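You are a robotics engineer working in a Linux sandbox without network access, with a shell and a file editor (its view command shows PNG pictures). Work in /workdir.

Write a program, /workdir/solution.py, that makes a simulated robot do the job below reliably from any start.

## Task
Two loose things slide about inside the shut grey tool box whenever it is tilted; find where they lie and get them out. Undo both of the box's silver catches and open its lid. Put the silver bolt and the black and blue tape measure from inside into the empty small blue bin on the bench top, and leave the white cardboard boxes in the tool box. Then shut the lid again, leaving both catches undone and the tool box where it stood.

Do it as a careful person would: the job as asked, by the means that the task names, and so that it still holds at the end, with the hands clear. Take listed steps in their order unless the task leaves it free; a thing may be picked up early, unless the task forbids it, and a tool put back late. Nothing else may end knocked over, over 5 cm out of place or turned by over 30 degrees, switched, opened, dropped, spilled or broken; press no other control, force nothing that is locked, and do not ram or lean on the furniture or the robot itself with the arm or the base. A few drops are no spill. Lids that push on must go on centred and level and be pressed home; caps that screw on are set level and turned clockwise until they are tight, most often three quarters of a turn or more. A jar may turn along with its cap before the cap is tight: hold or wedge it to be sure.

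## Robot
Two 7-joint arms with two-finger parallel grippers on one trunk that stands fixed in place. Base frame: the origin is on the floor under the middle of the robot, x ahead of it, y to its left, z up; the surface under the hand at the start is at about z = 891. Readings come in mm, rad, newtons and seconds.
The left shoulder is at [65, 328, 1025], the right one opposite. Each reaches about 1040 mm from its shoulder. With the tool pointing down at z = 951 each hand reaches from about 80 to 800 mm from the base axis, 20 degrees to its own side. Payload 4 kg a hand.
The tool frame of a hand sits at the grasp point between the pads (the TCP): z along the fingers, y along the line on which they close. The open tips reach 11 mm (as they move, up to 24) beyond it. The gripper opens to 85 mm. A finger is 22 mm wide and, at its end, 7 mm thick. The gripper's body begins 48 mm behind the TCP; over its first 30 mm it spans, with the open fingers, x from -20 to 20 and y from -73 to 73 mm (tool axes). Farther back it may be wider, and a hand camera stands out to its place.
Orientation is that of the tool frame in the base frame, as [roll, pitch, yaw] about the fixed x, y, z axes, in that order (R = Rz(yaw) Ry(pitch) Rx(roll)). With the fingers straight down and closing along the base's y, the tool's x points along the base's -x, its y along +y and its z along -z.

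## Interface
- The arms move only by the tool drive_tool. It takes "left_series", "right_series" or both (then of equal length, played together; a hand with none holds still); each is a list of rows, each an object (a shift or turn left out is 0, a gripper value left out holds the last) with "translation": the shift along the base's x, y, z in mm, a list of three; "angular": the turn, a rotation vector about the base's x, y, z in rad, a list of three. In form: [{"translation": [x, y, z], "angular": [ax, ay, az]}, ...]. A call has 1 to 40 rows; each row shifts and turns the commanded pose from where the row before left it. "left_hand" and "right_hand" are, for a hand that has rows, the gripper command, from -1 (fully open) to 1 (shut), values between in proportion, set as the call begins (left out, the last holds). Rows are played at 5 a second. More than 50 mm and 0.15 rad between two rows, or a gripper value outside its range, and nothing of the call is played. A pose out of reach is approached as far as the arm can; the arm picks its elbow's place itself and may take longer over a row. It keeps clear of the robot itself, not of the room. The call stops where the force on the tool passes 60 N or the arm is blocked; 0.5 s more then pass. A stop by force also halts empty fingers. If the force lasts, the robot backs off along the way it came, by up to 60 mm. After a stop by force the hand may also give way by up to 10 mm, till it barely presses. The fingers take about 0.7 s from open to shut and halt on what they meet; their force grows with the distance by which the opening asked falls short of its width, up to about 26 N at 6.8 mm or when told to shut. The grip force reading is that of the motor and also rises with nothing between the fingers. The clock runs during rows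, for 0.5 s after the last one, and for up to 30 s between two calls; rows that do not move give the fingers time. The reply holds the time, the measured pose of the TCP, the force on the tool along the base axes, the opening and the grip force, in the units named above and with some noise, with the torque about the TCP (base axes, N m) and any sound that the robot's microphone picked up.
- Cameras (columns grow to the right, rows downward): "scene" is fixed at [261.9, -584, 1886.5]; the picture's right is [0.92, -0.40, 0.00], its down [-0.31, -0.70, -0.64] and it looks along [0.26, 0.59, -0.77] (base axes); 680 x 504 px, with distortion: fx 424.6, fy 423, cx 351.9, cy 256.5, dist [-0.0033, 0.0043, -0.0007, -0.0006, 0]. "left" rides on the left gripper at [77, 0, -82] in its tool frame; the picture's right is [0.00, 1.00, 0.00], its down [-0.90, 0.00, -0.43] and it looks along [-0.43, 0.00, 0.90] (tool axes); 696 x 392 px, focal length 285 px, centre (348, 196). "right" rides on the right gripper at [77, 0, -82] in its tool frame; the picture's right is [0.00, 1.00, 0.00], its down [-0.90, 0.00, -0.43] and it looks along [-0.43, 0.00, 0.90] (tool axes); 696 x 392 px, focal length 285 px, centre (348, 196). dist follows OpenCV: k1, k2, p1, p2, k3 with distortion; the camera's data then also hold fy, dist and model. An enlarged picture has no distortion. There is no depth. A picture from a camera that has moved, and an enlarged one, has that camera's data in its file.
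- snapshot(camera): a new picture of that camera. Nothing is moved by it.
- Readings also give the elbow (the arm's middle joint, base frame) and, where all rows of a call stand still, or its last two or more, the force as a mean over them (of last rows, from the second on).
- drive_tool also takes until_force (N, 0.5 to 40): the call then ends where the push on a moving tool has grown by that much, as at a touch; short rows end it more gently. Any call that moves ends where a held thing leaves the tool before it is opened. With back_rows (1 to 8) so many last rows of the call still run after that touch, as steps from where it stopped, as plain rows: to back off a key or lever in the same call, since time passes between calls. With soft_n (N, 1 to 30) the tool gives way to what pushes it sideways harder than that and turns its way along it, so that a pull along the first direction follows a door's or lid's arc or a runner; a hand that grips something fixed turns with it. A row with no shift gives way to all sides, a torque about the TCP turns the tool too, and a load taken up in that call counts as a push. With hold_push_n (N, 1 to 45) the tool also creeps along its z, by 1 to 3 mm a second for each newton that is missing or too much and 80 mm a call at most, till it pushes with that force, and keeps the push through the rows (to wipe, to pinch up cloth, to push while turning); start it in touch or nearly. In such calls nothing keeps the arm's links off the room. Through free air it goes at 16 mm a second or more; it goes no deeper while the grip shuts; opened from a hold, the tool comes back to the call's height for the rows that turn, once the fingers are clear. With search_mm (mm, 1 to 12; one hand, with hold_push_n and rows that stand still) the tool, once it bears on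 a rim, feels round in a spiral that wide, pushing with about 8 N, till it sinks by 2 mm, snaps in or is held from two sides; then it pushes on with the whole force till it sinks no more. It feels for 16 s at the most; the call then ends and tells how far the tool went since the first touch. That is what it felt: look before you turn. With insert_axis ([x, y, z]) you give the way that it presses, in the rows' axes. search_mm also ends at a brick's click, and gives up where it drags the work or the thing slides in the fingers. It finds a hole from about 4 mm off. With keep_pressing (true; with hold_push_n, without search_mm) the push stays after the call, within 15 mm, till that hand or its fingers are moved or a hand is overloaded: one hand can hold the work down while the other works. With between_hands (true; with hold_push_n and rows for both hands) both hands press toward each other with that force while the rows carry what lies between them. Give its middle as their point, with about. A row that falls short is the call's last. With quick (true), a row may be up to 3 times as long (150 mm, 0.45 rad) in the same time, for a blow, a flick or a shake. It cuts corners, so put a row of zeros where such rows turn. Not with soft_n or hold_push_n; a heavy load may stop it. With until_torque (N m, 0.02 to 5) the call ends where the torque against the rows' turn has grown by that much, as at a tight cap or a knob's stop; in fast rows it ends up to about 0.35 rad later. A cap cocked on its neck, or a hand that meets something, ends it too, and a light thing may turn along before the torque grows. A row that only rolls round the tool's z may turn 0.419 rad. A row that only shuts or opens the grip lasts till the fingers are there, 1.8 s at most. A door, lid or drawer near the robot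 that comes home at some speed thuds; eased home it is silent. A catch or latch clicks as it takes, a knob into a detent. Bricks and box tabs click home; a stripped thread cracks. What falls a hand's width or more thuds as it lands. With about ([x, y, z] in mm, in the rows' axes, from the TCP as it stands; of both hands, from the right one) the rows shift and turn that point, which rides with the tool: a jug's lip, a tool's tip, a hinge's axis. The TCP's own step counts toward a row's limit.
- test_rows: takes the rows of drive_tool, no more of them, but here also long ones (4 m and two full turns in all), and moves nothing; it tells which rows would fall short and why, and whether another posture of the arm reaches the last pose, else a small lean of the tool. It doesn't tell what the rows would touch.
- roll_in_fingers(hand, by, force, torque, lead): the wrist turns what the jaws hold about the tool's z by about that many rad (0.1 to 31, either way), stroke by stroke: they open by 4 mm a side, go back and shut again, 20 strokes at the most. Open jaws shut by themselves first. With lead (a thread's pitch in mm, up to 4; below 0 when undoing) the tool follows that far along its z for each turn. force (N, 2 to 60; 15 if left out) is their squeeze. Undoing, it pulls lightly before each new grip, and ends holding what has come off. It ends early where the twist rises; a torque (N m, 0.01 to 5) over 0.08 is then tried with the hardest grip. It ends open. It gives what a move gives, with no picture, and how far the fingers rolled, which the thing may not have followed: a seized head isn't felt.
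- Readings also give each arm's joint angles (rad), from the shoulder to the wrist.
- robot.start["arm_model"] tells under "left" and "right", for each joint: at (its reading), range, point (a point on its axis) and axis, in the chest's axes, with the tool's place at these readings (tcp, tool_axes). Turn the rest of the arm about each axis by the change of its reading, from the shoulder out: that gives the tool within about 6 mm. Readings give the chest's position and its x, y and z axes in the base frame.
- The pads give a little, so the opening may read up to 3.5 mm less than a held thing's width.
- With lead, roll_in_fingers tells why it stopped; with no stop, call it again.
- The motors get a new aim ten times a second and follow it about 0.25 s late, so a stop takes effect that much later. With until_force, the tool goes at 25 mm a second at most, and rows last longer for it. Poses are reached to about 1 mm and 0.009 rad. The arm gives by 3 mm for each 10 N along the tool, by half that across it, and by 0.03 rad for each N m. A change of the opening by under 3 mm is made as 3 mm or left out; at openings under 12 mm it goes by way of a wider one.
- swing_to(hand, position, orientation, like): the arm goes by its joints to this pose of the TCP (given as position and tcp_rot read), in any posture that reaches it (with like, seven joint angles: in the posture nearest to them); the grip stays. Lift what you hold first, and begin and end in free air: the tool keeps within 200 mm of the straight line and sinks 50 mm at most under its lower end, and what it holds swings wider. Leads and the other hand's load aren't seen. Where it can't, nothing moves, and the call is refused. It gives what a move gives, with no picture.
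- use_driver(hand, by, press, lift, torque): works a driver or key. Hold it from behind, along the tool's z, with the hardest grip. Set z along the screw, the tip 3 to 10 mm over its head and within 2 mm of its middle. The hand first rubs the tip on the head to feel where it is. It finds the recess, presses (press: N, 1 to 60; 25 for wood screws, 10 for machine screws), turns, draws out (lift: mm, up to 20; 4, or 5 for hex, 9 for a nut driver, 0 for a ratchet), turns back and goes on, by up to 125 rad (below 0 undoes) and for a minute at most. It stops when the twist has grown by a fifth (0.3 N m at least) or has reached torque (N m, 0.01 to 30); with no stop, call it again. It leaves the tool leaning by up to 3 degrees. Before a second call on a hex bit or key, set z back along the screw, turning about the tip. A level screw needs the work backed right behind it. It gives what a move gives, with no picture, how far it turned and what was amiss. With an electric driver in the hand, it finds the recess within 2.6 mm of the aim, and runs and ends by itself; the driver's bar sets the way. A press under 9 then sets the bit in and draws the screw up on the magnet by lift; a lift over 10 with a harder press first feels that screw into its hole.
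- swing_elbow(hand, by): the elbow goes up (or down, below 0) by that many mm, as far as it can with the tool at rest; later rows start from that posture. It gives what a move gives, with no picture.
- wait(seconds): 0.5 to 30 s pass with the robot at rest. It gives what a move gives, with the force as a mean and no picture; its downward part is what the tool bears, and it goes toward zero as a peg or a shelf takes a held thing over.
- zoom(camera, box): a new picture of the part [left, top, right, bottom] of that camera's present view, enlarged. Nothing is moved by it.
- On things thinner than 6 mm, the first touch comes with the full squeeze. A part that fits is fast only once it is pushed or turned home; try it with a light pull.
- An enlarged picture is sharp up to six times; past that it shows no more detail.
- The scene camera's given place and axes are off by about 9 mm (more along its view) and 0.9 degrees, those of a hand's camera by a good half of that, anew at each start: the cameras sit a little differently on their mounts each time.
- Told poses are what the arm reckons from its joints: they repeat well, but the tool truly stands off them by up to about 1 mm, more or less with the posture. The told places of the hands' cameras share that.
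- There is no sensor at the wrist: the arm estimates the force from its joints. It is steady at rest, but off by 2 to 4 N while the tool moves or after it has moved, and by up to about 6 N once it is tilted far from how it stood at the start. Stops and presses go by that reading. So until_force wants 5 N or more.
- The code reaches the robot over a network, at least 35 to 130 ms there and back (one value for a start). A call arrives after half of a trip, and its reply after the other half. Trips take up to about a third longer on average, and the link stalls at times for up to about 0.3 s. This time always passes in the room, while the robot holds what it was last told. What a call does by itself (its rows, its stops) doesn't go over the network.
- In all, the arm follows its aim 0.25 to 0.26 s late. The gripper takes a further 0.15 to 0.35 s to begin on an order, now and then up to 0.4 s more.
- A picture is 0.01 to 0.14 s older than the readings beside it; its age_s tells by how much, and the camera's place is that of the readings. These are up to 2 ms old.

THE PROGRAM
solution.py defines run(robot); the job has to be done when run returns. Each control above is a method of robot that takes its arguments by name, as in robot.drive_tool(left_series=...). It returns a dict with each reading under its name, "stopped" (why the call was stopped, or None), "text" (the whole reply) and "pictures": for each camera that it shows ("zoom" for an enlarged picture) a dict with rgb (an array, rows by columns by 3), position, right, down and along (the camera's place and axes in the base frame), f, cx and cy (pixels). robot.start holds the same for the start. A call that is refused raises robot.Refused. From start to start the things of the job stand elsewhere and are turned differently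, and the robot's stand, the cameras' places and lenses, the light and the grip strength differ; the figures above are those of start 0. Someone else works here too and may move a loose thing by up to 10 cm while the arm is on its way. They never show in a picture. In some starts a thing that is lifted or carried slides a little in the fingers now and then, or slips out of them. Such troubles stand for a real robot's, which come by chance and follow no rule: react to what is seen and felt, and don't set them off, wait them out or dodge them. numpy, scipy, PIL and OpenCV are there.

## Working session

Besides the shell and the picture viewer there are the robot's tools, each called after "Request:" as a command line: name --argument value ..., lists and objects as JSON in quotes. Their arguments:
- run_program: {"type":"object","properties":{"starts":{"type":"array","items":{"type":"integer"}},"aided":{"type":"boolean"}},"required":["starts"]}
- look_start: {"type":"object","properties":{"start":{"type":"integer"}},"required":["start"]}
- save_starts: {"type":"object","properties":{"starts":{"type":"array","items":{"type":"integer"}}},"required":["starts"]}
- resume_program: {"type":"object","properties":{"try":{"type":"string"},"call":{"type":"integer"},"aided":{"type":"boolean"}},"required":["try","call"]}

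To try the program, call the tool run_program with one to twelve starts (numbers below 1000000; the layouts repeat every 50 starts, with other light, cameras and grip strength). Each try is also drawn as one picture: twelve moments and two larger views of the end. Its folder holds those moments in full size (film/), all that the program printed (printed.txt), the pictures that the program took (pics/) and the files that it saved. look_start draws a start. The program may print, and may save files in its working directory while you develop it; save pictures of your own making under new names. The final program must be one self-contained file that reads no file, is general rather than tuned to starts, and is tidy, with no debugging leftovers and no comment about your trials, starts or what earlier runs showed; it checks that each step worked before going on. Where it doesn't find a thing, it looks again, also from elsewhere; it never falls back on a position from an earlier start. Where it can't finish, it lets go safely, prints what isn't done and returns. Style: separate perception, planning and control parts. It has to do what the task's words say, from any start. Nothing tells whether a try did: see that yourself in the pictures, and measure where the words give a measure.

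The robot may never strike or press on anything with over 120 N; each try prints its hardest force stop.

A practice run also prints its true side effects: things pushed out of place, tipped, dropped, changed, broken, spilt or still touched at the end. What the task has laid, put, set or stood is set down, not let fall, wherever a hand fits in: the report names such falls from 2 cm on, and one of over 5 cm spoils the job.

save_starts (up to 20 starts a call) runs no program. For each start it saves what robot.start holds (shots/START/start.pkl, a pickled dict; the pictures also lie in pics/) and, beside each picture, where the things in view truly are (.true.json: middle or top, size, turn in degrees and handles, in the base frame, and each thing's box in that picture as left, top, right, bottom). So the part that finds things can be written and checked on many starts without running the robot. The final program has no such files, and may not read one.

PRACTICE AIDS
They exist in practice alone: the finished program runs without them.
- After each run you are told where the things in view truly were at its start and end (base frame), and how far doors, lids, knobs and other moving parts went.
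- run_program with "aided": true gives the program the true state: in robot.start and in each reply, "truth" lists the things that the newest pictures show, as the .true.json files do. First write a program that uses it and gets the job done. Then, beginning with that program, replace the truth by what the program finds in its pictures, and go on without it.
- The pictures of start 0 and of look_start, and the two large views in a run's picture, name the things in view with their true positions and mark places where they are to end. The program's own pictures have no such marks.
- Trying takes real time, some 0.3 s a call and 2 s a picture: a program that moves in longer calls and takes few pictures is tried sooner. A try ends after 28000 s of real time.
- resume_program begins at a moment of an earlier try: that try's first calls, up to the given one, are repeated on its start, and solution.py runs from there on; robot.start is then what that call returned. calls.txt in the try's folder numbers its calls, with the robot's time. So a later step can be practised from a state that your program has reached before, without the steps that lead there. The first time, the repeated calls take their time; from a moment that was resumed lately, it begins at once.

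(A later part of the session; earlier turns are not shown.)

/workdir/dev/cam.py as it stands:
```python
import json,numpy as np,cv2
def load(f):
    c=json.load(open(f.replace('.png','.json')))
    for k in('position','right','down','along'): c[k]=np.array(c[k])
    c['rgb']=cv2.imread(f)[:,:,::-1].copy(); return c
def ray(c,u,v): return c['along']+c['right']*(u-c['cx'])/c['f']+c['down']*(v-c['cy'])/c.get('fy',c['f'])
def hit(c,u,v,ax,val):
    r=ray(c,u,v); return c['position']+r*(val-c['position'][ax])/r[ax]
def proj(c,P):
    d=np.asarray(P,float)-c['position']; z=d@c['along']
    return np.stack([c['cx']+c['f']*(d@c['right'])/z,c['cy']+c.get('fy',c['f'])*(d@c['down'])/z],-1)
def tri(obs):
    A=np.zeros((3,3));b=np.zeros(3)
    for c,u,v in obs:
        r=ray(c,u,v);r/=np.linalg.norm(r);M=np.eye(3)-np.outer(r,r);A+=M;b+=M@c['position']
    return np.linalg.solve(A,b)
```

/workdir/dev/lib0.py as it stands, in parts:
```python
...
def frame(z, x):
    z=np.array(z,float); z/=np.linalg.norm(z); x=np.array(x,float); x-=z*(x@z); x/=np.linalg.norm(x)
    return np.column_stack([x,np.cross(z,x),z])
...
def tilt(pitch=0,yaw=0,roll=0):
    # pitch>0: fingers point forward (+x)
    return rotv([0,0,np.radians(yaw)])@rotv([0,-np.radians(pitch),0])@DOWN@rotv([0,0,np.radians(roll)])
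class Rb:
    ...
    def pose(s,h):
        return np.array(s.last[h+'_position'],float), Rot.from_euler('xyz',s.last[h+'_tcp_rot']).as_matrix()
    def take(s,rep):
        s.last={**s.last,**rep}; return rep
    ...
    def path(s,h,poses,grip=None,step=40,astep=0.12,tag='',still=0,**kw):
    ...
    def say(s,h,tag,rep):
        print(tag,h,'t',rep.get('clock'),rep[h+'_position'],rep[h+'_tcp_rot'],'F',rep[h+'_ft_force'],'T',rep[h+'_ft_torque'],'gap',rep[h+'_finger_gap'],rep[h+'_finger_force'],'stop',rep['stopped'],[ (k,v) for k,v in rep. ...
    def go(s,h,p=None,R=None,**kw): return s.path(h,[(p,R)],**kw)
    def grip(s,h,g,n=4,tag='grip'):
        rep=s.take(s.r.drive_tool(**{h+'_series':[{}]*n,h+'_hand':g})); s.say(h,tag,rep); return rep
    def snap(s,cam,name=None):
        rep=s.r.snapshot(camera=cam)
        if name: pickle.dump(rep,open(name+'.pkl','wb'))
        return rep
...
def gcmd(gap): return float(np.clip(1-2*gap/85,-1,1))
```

```bash
cd /workdir; python3 - <<'E'
import pickle,numpy as np,os
seen={}
for s in sorted(map(int,os.listdir('shots'))):
    d=pickle.load(open(f'shots/{s}/start.pkl','rb'))
    for h in('left','right'):
        q=np.array(d[h+'_joint angles'])
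        for k in seen:
            if k[0]==h and np.abs(np.array(k[1])-q).max()<0.25: seen[k][0].append(s); break
        else: seen[(h,tuple(q))]=([s],d[h+'_position'],d[h+'_tcp_rot'],d[h+'_elbow'])
for k,v in seen.items(): print(k[0],[float(x) for x in k[1]],v[1:],v[0][:12])
E
cat > dev/kin.py <<'E'
import numpy as np
from scipy.spatial.transform import Rotation as Rot
import cv2
def rotv(v): return cv2.Rodrigues(np.asarray(v,float))[0]
class Chain:
    def __init__(s,start,h):
        m=start['arm_model'][h]; C=np.array(start['chest axes']).T; o=np.array(start['chest position'])
        s.q0=np.array(m['at']); s.lim=np.array(m['range']); s.pt=np.array(m['point'])@C.T+o; s.ax=np.array(m['axis'])@C.T
        s.ax/=np.linalg.norm(s.ax,axis=1)[:,None]
        s.tcp=C@m['tcp']+o; s.R=C@np.array(m['tool_axes']).T
    def fk(s,q):
        R=np.eye(3); t=np.zeros(3); P=[];A=[]
        for p,a,d in zip(s.pt,s.ax,q-s.q0):
            P.append(R@p+t); A.append(R@a); Q=rotv(a*d); t=t+R@(p-Q@p); R=R@Q
        return R@s.tcp+t,R@s.R,np.array(P),np.array(A)
E
python3 - <<'E'
import sys,pickle; sys.path.insert(0,'/workdir/dev')
from kin import *
np.set_printoptions(precision=2,suppress=True)
d=pickle.load(open('/workdir/shots/0/start.pkl','rb'))
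for h in('left','right'):
    c=Chain(d,h)
    p,R,P,A=c.fk(np.array([0,0,0,1.57,0,1.57,0])); print(h,p,R,np.hstack([P,A]),sep='\n')
E
```

```text
left [1.871, -0.543, 1.185, 1.62, 0.506, 1.723, 2.484] ([373.9, 334.8, 1129.6], [-3.142, 0.002, 3.14], [132.1, 529.9, 1388.1]) [0, 2, 3, 4, 6, 7, 8, 13, 15, 23, 26, 29]
right [-1.229, 0.44, -1.773, 1.567, 0.433, 1.658, 2.615] ([374.1, -335.7, 1129.5], [3.141, 0.002, 3.14], [106.0, -498.1, 1408.0]) [0, 1, 4, 6, 10, 12, 19, 21, 28, 30, 33, 34]
left [-1.906, -0.37, -1.344, 1.569, -0.361, 1.653, -2.594] ([373.8, 335.3, 1129.3], [3.14, 0.002, 3.141], [102.0, 177.1, 1415.1]) [1, 10, 12, 16, 18, 19, 20, 21, 22, 24, 25, 28]
right [-1.915, -0.384, -1.332, 1.567, -0.375, 1.66, -2.576] ([374.0, -335.4, 1129.5], [-3.141, 0.002, -3.14], [105.1, -173.1, 1413.1]) [2, 3, 5, 7, 9, 11, 13, 14, 15, 16, 17, 18]
left [-1.578, 0.084, -0.457, 1.511, 0.038, 1.553, -2.021] ([196.5, 642.8, 1129.8], [-3.142, 0.0, -3.141], [54.0, 363.0, 1444.1]) [5, 9, 14, 35, 36, 59]
right [1.82, -0.483, 1.223, 1.621, 0.456, 1.684, 2.56] ([374.0, -335.5, 1129.1], [-3.141, 0.002, -3.141], [116.0, -512.0, 1400.0]) [8]
left [-0.754, 0.066, 0.391, 1.525, -0.026, 1.552, -1.995] ([213.9, 639.2, 1129.6], [3.138, 0.002, -3.142], [78.0, 354.8, 1443.8]) [11, 49, 55]
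left [-1.19, 0.501, -1.827, 1.567, 0.487, 1.695, 2.536] ([373.3, 335.5, 1129.4], [3.14, 0.0, 3.141], [121.0, 516.8, 1396.9]) [17, 48]
right [1.391, 0.365, 1.937, 1.623, -0.34, 1.651, -2.601] ([373.4, -335.3, 1129.0], [3.141, -0.002, -3.141], [102.2, -179.0, 1415.9]) [20, 70]
left [-1.646, 0.073, -0.084, 1.517, 0.005, 1.552, -1.58] ([62.6, 673.6, 1128.9], [-3.141, 0.002, -3.142], [51.9, 359.0, 1444.0]) [27, 77, 127]
right [2.039, -0.737, 1.047, 1.618, 0.653, 1.874, 2.239] ([373.3, -335.9, 1128.9], [3.138, -0.001, 3.141], [193.0, -575.0, 1340.0]) [27, 77, 120, 127]
left
[ 374.62  328.88 1136.32]
[[ 1. -0.  0.]
 [-0. -1. -0.]
 [ 0.  0. -1.]]
[[  59.8   330.2   896.4     0.      0.     -1.  ]
 [  59.82  335.55 1024.8     0.      1.      0.  ]
 [  59.85  341.95 1235.18   -0.     -0.      1.  ]
 [  59.79  335.63 1445.59    0.      1.      0.  ]
 [ 268.26  329.22 1445.72    1.     -0.      0.  ]
 [ 374.19  329.01 1445.82    0.      1.     -0.  ]
 [ 374.44  328.85 1278.32    0.     -0.     -1.  ]]
right
[ 374.78 -328.42 1136.27]
[[ 1.  0.  0.]
 [ 0. -1. -0.]
 [ 0.  0. -1.]]
[[  59.8  -329.8   896.4     0.      0.      1.  ]
 [  59.78 -335.21 1024.8     0.      1.      0.  ]
 [  59.82 -341.55 1235.17    0.      0.     -1.  ]
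 [  59.88 -335.15 1445.54   -0.      1.      0.  ]
 [ 268.22 -328.77 1445.79   -1.     -0.     -0.  ]
 [ 374.17 -328.5  1445.77   -0.      1.     -0.  ]
 [ 374.48 -328.42 1278.37   -0.      0.      1.  ]]
```

```bash
cd /workdir; cat > dev/e5.py <<'E'
def run(robot):
    b=Rb(robot)
    log=open('log.txt','w')
    b.say=lambda h,tag,rep: print(tag,h,rep['clock'],rep[h+'_position'],rep[h+'_joint angles'],rep[h+'_elbow'],rep['stopped'],file=log)
    for h,s in(('left',1),('right',-1)):
        p,R=b.pose(h); b.go(h,p+[0,0,120],R)
        R=tilt(25,0,180)
        rep=b.take(robot.swing_to(hand=h,position=[400,330*s,1330],orientation=Rot.from_matrix(R).as_euler('xyz').tolist(),like=[0,-0.3,0,1.4,0,1.5,0])); b.say(h,'swing',rep)
        print(rep['text'][-300:],file=log)
        b.snap(h)
    c=b.snap('scene')['pictures']['scene']
    p=np.array([800,430,1200.]); v=p+[-100,0,50]-c['position']; v/=np.linalg.norm(v)
    z=np.array([1,0.3,-0.2]); z-=v*(z@v); z/=np.linalg.norm(z)
    def zoom():
        p,R=b.pose('left'); d=p-R[:,2]*90-c['position']; u=c['cx']+c['f']*(d@c['right'])/(d@c['along']); w=c['cy']+c['f']*(d@c['down'])/(d@c['along'])
        rep=robot.zoom(camera='scene',box=[int(u-110),int(w-82),int(u+110),int(w+82)])
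        b.n+=1; pickle.dump((rep['pictures']['zoom'],p,R),open(f'hand{b.n}.pkl','wb'))
    b.go('left',p,frame(z,-v)); zoom()
    b.grip('left',gcmd(40)); zoom()
    b.grip('left',gcmd(10)); zoom()
    b.go('left',p,frame(z,np.cross(z,v))); zoom()
    b.go('left',[400,330,1330],tilt(25,0,180))
    b.go('left',[450,100,1100],tilt(45,0,180))
    b.go('left',[450,360,1100],tilt(45,0,180))
    b.go('left',[600,200,1200],tilt(0,-90,180))
    b.go('left',[400,330,1330],tilt(25,0,180))
E
cat dev/lib0.py dev/e5.py > solution.py
```

```text
(no output)
```

Request:
run_program --starts '[1]'

```text
start 1: the program ran to its end; ended at 48 s after 20 calls; force stops 0; side effects: none; picture: runs/008_start1/film.png
truly, at the start (base frame, mm): left tool box catch middle [534.0, 310.0, 1009.0], turned to 0.0 degrees (shut 0.0, open 80.0); right tool box catch middle [534.0, 90.0, 1009.0], turned to 0.0 degrees (shut 0.0, open 80.0); tool box lid middle [648.0, 200.0, 1057.0], turned to -0.0 degrees (shut 0.0, open 105.0); small storage bin middle [470.0, -388.0, 966.0], turned 10.0 degrees; tool box middle [653.0, 200.0, 954.0], turned -90.0 degrees
truly, at the end (base frame, mm): left tool box catch middle [534.0, 310.0, 1009.0], turned to 0.0 degrees (shut 0.0, open 80.0); right tool box catch middle [534.0, 90.0, 1009.0], turned to 0.0 degrees (shut 0.0, open 80.0); tool box lid middle [648.0, 200.0, 1057.0], turned to -0.0 degrees (shut 0.0, open 105.0); small storage bin middle [470.0, -388.0, 966.0], turned 10.0 degrees
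truly, parts that move: left tool box catch turns from 0 (shut) to 80 (open) degrees: 0 at the start, 0 to 0 on the way, 0 at the end; right tool box catch turns from 0 (shut) to 80 (open) degrees: 0 at the start, 0 to 0 on the way, 0 at the end; tool box lid turns from 0 (shut) to 105 (open) degrees: -0 at the start, -0 to -0 on the way, -0 at the end
```

```bash
cd /workdir; D=$(ls -d runs/* | tail -1); cat $D/log.txt; python3 - $D <<'E'
import sys,pickle; sys.path.insert(0,'dev')
from cam import *
D=sys.argv[1]; out=[]
for i in (1,2,3,4):
    c,p,R=pickle.load(open(f'{D}/hand{i}.pkl','rb'))
    a,z=np.meshgrid(np.arange(-120,120,.5),np.arange(-260,50,.5))
    P=p+a[...,None]*R[:,0 if i==4 else 1]+z[...,None]*R[:,2]
    uv=proj(c,P).astype(np.float32); im=cv2.remap(c['rgb'][:,:,::-1].copy(),uv[...,0],uv[...,1],1)
    im=(255*(im/255.)**0.7).astype(np.uint8)
    for k in range(-120,120,20): cv2.line(im,((k+120)*2,0),((k+120)*2,620),(0,200,0),1) if k%40==0 else 0; cv2.putText(im,str(k),((k+120)*2,10),0,.35,(0,0,255))
    for k in range(-240,50,40): cv2.line(im,(0,(k+260)*2),(480,(k+260)*2),(0,200,0),1); cv2.putText(im,str(k),(0,(k+260)*2),0,.35,(0,0,255))
    out.append(im)
cv2.imwrite('m.png',np.hstack(out))
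E
```

```text
 left 1.2 [373.4, 335.6, 1249.5] [-2.103, -0.323, -1.445, 1.127, -0.356, 2.025, -2.641] [120.8, 204.0, 1422.0] None
swing left 9.5 [400.2, 330.4, 1330.4] [0.255, -0.14, 0.188, 1.141, 0.056, 1.705, -0.047] [6.0, 350.1, 1442.0] None
0.0, 0.3]
right_ft_torque: [0.08, 0.21, 0.02]
right_finger_gap: 85.1
right_finger_force: 0.0
right_joint angles: [-1.227, 0.44, -1.775, 1.567, 0.431, 1.662, 2.615]
right_elbow: [105.9, -497.9, 1408.0]
chest position: [-0.0, 0.0, 1024.9]
chest axes: [[1.0, 0.0, 0.0], [0.0, 1.0, 0.0], [0.0, 0.0, 1.0]]
 right 10.8 [372.6, -335.6, 1249.4] [-1.049, 0.382, -1.702, 1.127, 0.424, 2.028, 2.676] [124.0, -466.9, 1418.1] None
swing right 19.5 [399.6, -330.0, 1330.1] [0.195, -0.143, 0.141, 1.147, 0.045, 1.696, -0.037] [2.9, -346.9, 1440.9] None
1.2, 0.7]
right_ft_torque: [0.18, 0.26, -0.01]
right_finger_gap: 85.1
right_finger_force: 0.1
right_joint angles: [0.195, -0.143, 0.141, 1.147, 0.045, 1.696, -0.037]
right_elbow: [2.9, -346.9, 1440.9]
chest position: [-0.0, 0.0, 1024.9]
chest axes: [[1.0, 0.0, 0.0], [0.0, 1.0, 0.0], [0.0, 0.0, 1.0]]
 left 25.2 [801.2, 427.5, 1200.9] [-0.267, 0.833, -0.691, 1.621, 2.595, 1.48, -2.897] [356.0, 417.9, 1311.0] None
grip left 27.3 [800.1, 429.0, 1199.3] [-0.269, 0.833, -0.689, 1.625, 2.594, 1.482, -2.899] [356.0, 417.9, 1311.0] None
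grip left 29.5 [800.1, 429.0, 1199.3] [-0.269, 0.833, -0.689, 1.625, 2.594, 1.482, -2.899] [356.0, 417.9, 1311.0] None
 left 31.9 [800.7, 429.2, 1201.1] [-0.51, 1.26, -1.464, 1.611, 3.056, 1.689, -3.06] [403.0, 533.8, 1158.9] None
 left 36.3 [398.6, 330.2, 1332.1] [-1.218, 0.454, -2.272, 1.108, 0.784, 1.946, -0.621] [107.2, 504.0, 1404.7] None
 left 38.9 [449.7, 100.6, 1098.9] [-1.208, -0.044, -2.035, 1.967, 0.81, 0.754, -1.339] [38.0, 313.0, 1445.0] None
 left 40.9 [449.5, 360.3, 1100.8] [-1.546, 0.768, -2.3, 2.196, 1.239, 1.105, -1.133] [51.1, 619.1, 1331.0] None
 left 45.0 [592.3, 207.5, 1194.1] [0.017, 0.737, -0.955, 0.435, 0.674, 2.058, 1.058] [339.0, 332.9, 1340.0] None
 left 48.3 [399.1, 330.4, 1331.2] [-1.079, -0.185, -0.717, 1.115, -0.265, 1.738, 0.244] [14.9, 261.9, 1438.1] None
```

View /workdir/m.png

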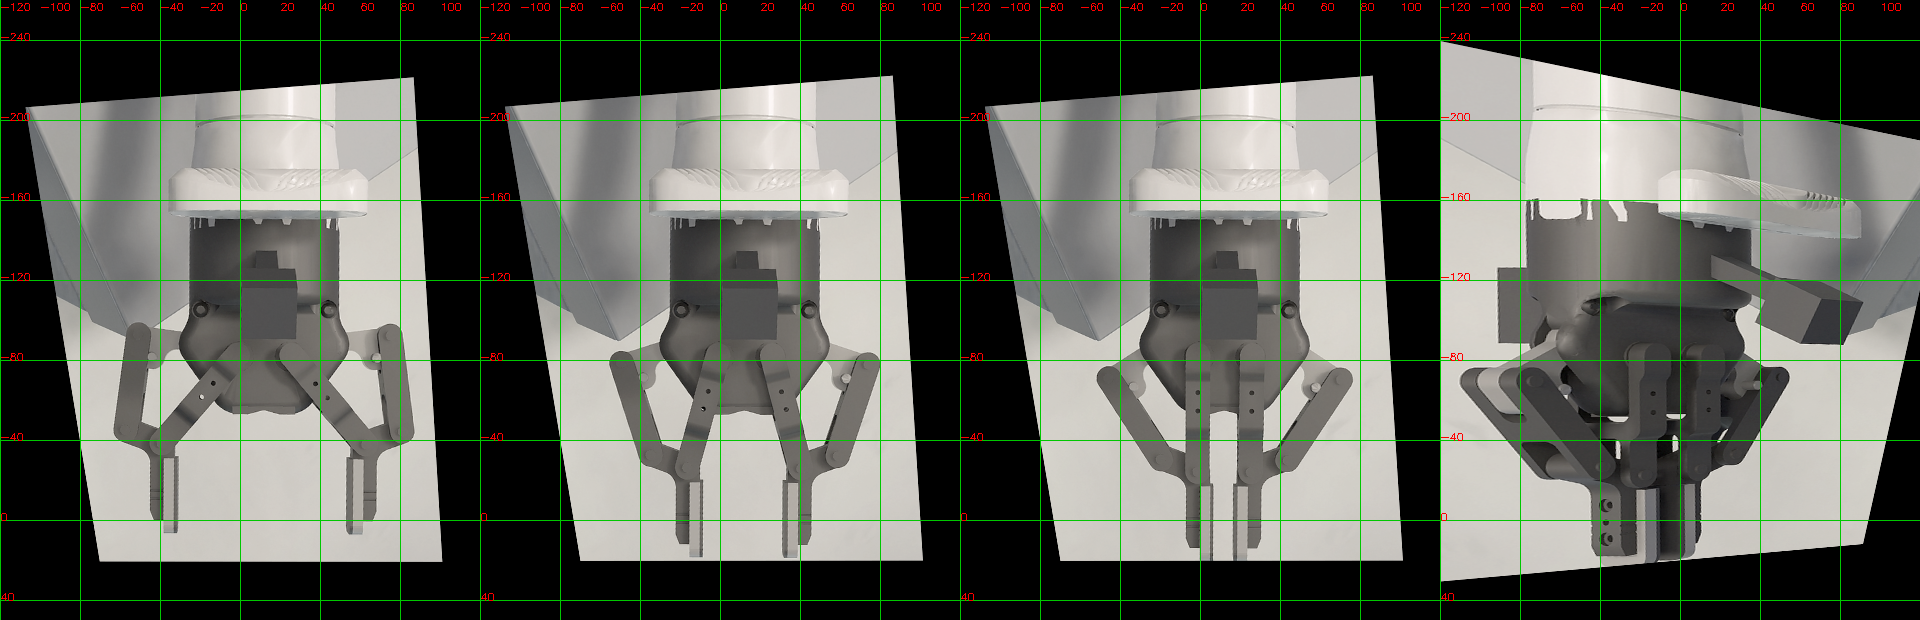

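```bash
cd /workdir; cat > dev/rect.py <<'E'
import sys; sys.path.insert(0,'dev')
from cam import *
def rect(c,o,yaw,z,hx,hy,res=1.0,grid=50):
    a=np.radians(yaw); X=np.array([np.cos(a),np.sin(a),0]);Y=np.array([-np.sin(a),np.cos(a),0])
    v,u=np.meshgrid(np.arange(hy,-hy,-res),np.arange(hx,-hx,-res))
    P=np.array([o[0],o[1],z])+u[...,None]*X+v[...,None]*Y
    uv=proj(c,P).astype(np.float32); im=cv2.remap(c['rgb'][:,:,::-1].copy(),uv[...,0],uv[...,1],2)
    if grid:
      for k in range(-1000,1000,grid):
        i=int((hy-k)/res); cv2.line(im,(i,0),(i,8),(0,255,0)); cv2.putText(im,str(k),(i,18),0,.35,(0,0,255))
        j=int((hx-k)/res); cv2.line(im,(0,j),(8,j),(0,255,0)); cv2.putText(im,str(k),(8,j),0,.35,(0,0,255))
        for m in range(-1000,1000,grid): cv2.circle(im,(i,int((hx-m)/res)),1,(0,255,0))
    return im
E
python3 - <<'E'
import sys,glob; sys.path.insert(0,'dev')
from rect import *
f=sorted(glob.glob('runs/008_start1/pics/*right.png'))[1]; c=load(f)
f=sorted(glob.glob('runs/008_start1/pics/*left.png'))[1]; l=load(f)
a=np.hstack([rect(c,(470,-388),10,1041,120,174,.5),rect(c,(470,-388),10,897,120,174,.5)])
b=np.hstack([c['rgb'],l['rgb']])[:,:,::-1]
d=np.hstack([rect(l,(650,200),0,1060,140,232,2/3),rect(l,(650,200),0,1099,140,232,2/3)])
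cv2.imwrite('m.png',np.vstack([b,a,d[:,:1392]]))
E
```

```text
(no output)
```

View /workdir/m.png

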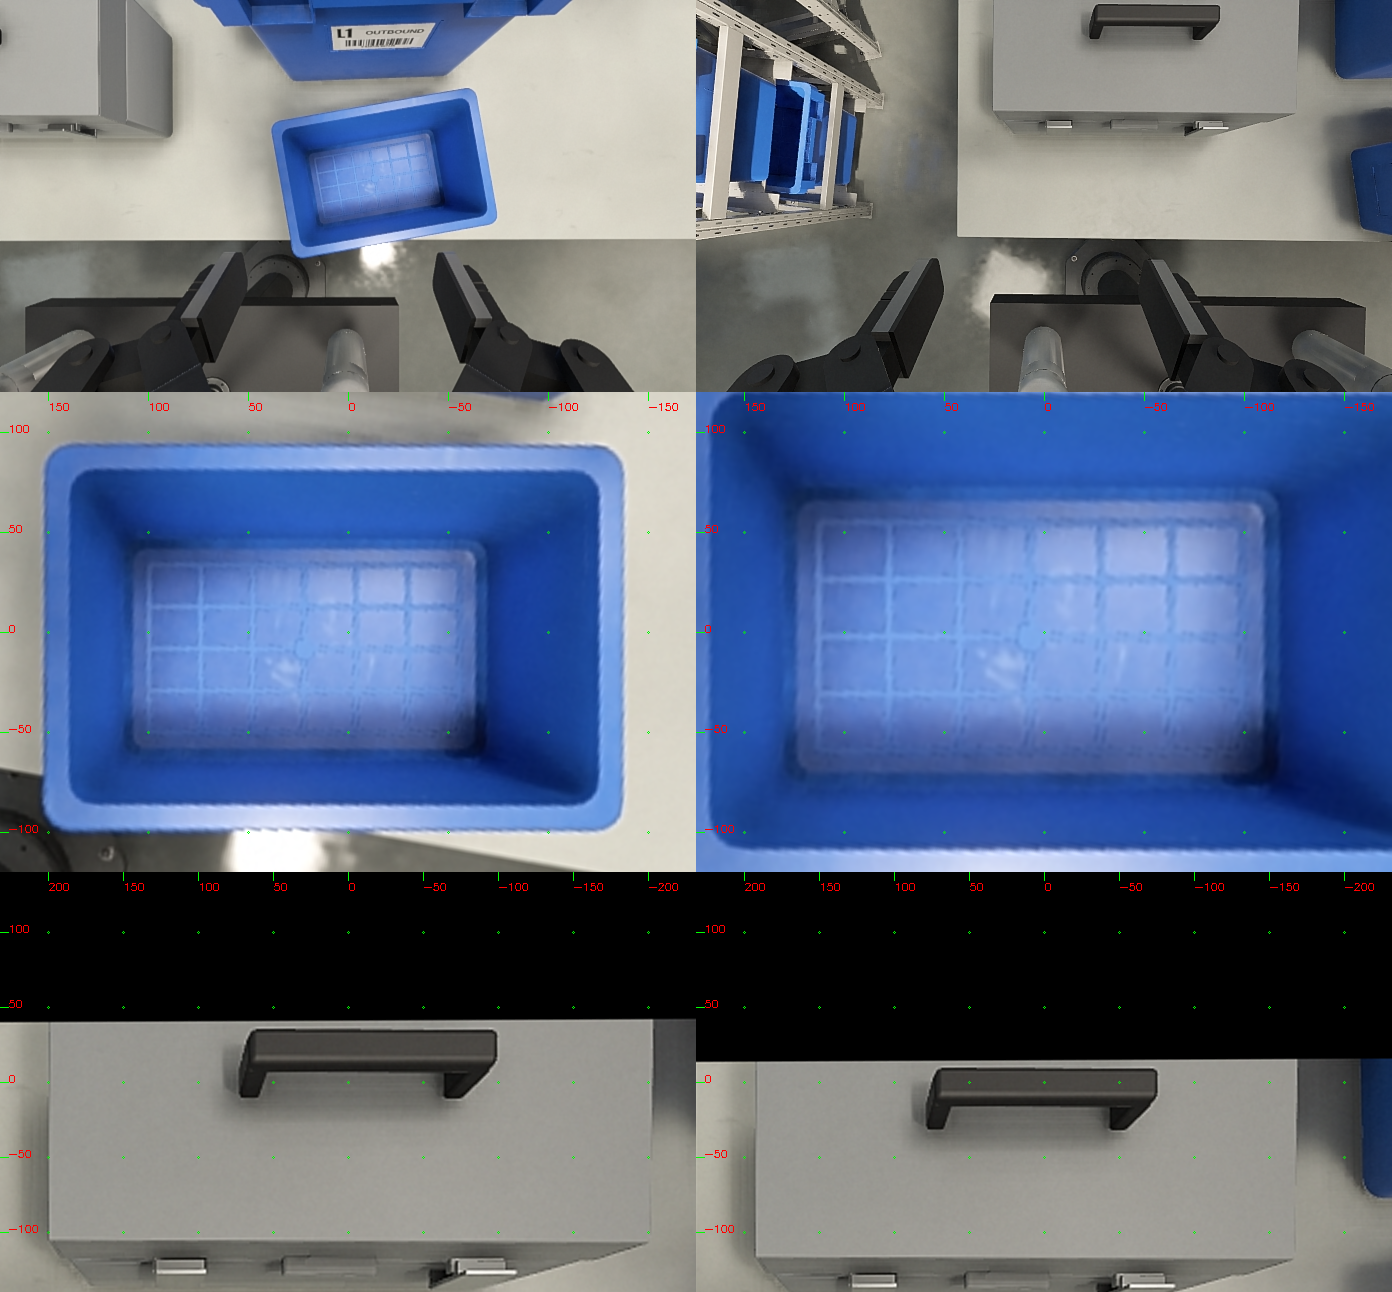

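```bash
cd /workdir; cat > dev/e6.py <<'E'
def run(robot):
    b=Rb(robot)
    log=open('log.txt','w')
    def d(rows,tag,**k):
        rep=b.take(robot.drive_tool(left_series=rows,**k)); print(tag,rep['clock'],rep['left_position'],rep['left_tcp_rot'],rep['left_ft_force'],rep['left_finger_gap'],rep['stopped'],file=log); return rep
    print(b.last['left_position'],file=log)
    for i in range(3):
        d([{'translation':[0,-40,20]}]*3,'out')
        if i==0: d([{}],'still'); d([{}]*3,'still')
        d([{'translation':[0,10,-5]}]*12,'back')
    d([{}]*3,'still',left_hand=1)
    d([{'translation':[8,-10,-30]}]*6,'down')
    r=d([{'translation':[0,0,-3]}]*20,'touch',until_force=6); print(r['text'][:60],'...',r['text'][-300:],file=log)
    d([{}]*3,'still')
    d([{'translation':[0,0,20]}]+[{}],'up20')
    r=d([{'translation':[0,0,-30]}],'touch fast',until_force=8)
    d([{'translation':[0,0,50]}]*5+[{}],'up250')
    d([{'angular':[0,0,-0.15]}]*12,'limit'); print(b.last['text'][-400:],file=log)
    d([{'angular':[0,0,0.15]}]*3+[{}],'back .45')
E
cat dev/lib0.py dev/e6.py > solution.py
```

```text
(no output)
```

Request:
run_program --starts '[0]' --aided true

```text
start 0: the program ran to its end; ended at 30 s after 17 calls; force stops 0; side effects: none; picture: runs/009_start0/film.png
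truly, at the start (base frame, mm): left tool box catch middle [534.0, 260.0, 1009.0], turned to 0.0 degrees (shut 0.0, open 80.0); right tool box catch middle [534.0, 40.0, 1009.0], turned to 0.0 degrees (shut 0.0, open 80.0); tool box lid middle [648.0, 150.0, 1057.0], turned to -0.0 degrees (shut 0.0, open 105.0); small storage bin middle [479.0, -338.0, 966.0], turned 177.0 degrees; tool box middle [653.0, 150.0, 954.0], turned -90.0 degrees
truly, at the end (base frame, mm): left tool box catch middle [534.0, 260.0, 1009.0], turned to 0.0 degrees (shut 0.0, open 80.0); right tool box catch middle [534.0, 40.0, 1009.0], turned to 0.0 degrees (shut 0.0, open 80.0); tool box lid middle [648.0, 150.0, 1057.0], turned to -0.0 degrees (shut 0.0, open 105.0); small storage bin middle [479.0, -338.0, 966.0], turned 177.0 degrees; tool box middle [653.0, 150.0, 954.0], turned -90.0 degrees
truly, parts that move: left tool box catch turns from 0 (shut) to 80 (open) degrees: 0 at the start, 0 to 0 on the way, 0 at the end; right tool box catch turns from 0 (shut) to 80 (open) degrees: 0 at the start, 0 to 0 on the way, 0 at the end; tool box lid turns from 0 (shut) to 105 (open) degrees: -0 at the start, -0 to -0 on the way, -0 at the end
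```

```bash
cd /workdir; D=$(ls -d runs/* | tail -1); cat $D/log.txt | grep -v "^right_\|^chest"
```

```text
[373.9, 334.8, 1129.6]
out 1.2 [373.1, 214.7, 1189.8] [3.138, 0.002, 3.14] [-0.8, 1.5, -1.5] 85.2 None
still 1.9 [373.1, 215.2, 1189.4] [3.142, 0.002, 3.14] [-0.7, 1.6, -0.9] 85.2 None
still 3.1 [373.2, 215.2, 1189.4] [3.142, 0.002, 3.14] [-0.7, 1.6, -1.0] 85.2 None
back 6.0 [373.5, 334.3, 1130.0] [-3.14, 0.002, 3.14] [0.6, -0.8, -0.1] 85.2 None
out 7.2 [373.4, 215.0, 1190.1] [3.138, 0.002, 3.142] [-1.3, 1.4, -0.5] 85.2 None
back 10.1 [373.5, 335.3, 1129.6] [-3.14, 0.002, 3.14] [-0.8, -1.2, 0.3] 85.2 None
out 11.2 [373.8, 214.9, 1190.4] [3.138, 0.002, 3.141] [-0.4, 1.5, -1.0] 85.2 None
back 14.2 [373.3, 334.7, 1129.4] [-3.14, 0.002, 3.14] [-0.3, -0.5, 0.9] 85.2 None
still 16.4 [373.4, 334.7, 1129.6] [-3.142, 0.002, 3.14] [-0.3, -0.5, 1.0] 0.0 None
down 18.1 [421.7, 275.0, 949.9] [-3.142, -0.002, 3.14] [-1.2, 0.6, 1.1] 0.0 None
touch 21.4 [422.0, 275.2, 915.2] [-3.14, 0.002, 3.14] [-1.6, 0.0, 1.6] 0.0 stopped in row 13 (left hand): the force on the tool changed by as much as was asked; the commanded pose now lies on the row's line, as far along as the tool got
clock: 21.4
left_position: [422.0, 275.2, 915.2]
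left_tcp_ro ... about the tool's z of: [1.396, -5.934]
stopped in row 13 (left hand): the force on the tool changed by as much as was asked; the commanded pose now lies on the row's line, as far along as the tool got
still 22.5 [422.2, 275.2, 915.2] [-3.14, 0.002, 3.14] [-1.2, -0.1, 1.0] 0.0 None
up20 23.4 [421.8, 274.7, 935.5] [-3.14, 0.002, 3.14] [-0.1, -0.6, -2.0] 0.0 None
touch fast 25.2 [421.1, 275.3, 915.2] [-3.142, 0.002, 3.14] [-1.4, 1.1, 0.5] 0.0 stopped in row 1 (left hand): the force on the tool changed by as much as was asked; the commanded pose now lies on the row's line, as far along as the tool got
up250 26.9 [421.5, 275.4, 1165.0] [-3.14, 0.002, 3.14] [-0.2, 0.4, -0.9] 0.0 None
limit 28.9 [421.0, 274.4, 1163.8] [-3.139, 0.005, 2.169] [-0.4, -0.4, -0.4] 0.0 None
0.002, 3.14]
left joints allow a turn about the tool's z of: [0.0, -6.283]
back .45 30.2 [421.5, 274.4, 1164.4] [3.14, 0.0, 2.615] [-0.7, 0.6, -0.3] 0.0 None
```

```bash
cd /workdir; python3 - <<'E'
import pickle,numpy as np,os,cv2
from scipy.spatial.transform import Rotation as Rot
np.set_printoptions(precision=3,suppress=True)
A=[];ims=[]
for s in sorted(map(int,os.listdir('shots'))):
    d=pickle.load(open(f'shots/{s}/start.pkl','rb'))
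    for h in('left','right'):
        c=d['pictures'][h];R=Rot.from_euler('xyz',d[h+'_tcp_rot']).as_matrix()
        A.append(np.r_[R.T@(c['position']-d[h+'_position']),R.T@c['along'],R.T@c['right'],c['f'],c['cx'],c['cy'],'dist' in c,d[h+'_finger_gap']])
    ims.append(d['pictures']['left']['rgb'])
    c=d['pictures']['scene']
    if s<8: print(c['rgb'].shape,c['f'],c.get('fy'),c['cx'],c['cy'],c.get('dist'),c.get('model'))
A=np.array(A);print(A.mean(0));print(A.std(0));print(A.min(0));print(A.max(0))
print(set(pickle.load(open(f'shots/{s}/start.pkl','rb'))['pictures']['scene'].get('model') for s in os.listdir('shots')))
cv2.imwrite('m.png',np.vstack([np.hstack(ims[i*3:i*3+3]) for i in (1,2)])[:,:,::-1])
E
```

```text
(504, 680, 3) 424.6 423.0 351.9 256.5 [-0.003  0.004 -0.001 -0.001  0.   ] radial
(504, 680, 3) 564.3 562.2 351.9 256.5 [-0.003  0.004 -0.001 -0.001  0.   ] radial
(504, 680, 3) 524.2 522.2 351.9 256.5 [-0.003  0.004 -0.001 -0.001  0.   ] radial
(504, 680, 3) 405.2 403.7 351.9 256.5 [-0.003  0.004 -0.001 -0.001  0.   ] radial
(504, 680, 3) 637.3 634.9 351.9 256.5 [-0.003  0.004 -0.001 -0.001  0.   ] radial
(504, 680, 3) 691.1 688.5 351.9 256.5 [-0.003  0.004 -0.001 -0.001  0.   ] radial
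(504, 680, 3) 557.3 555.2 351.9 256.5 [-0.003  0.004 -0.001 -0.001  0.   ] radial
(504, 680, 3) 614.8 612.5 351.9 256.5 [-0.003  0.004 -0.001 -0.001  0.   ] radial
[ 76.844  -0.021 -81.743  -0.43    0.      0.903   0.      1.     -0.
 284.6   348.    196.      0.     85.17 ]
[0.567 0.29  0.989 0.001 0.001 0.    0.001 0.    0.001 0.    0.    0.
 0.    0.096]
[ 72.844  -0.588 -82.455  -0.433  -0.002   0.901  -0.002   1.     -0.003
 284.6   348.    196.      0.     85.   ]
[ 78.6     0.612 -72.555  -0.428   0.003   0.904   0.002   1.      0.002
 284.6   348.    196.      0.     85.3  ]
{'radial'}
```

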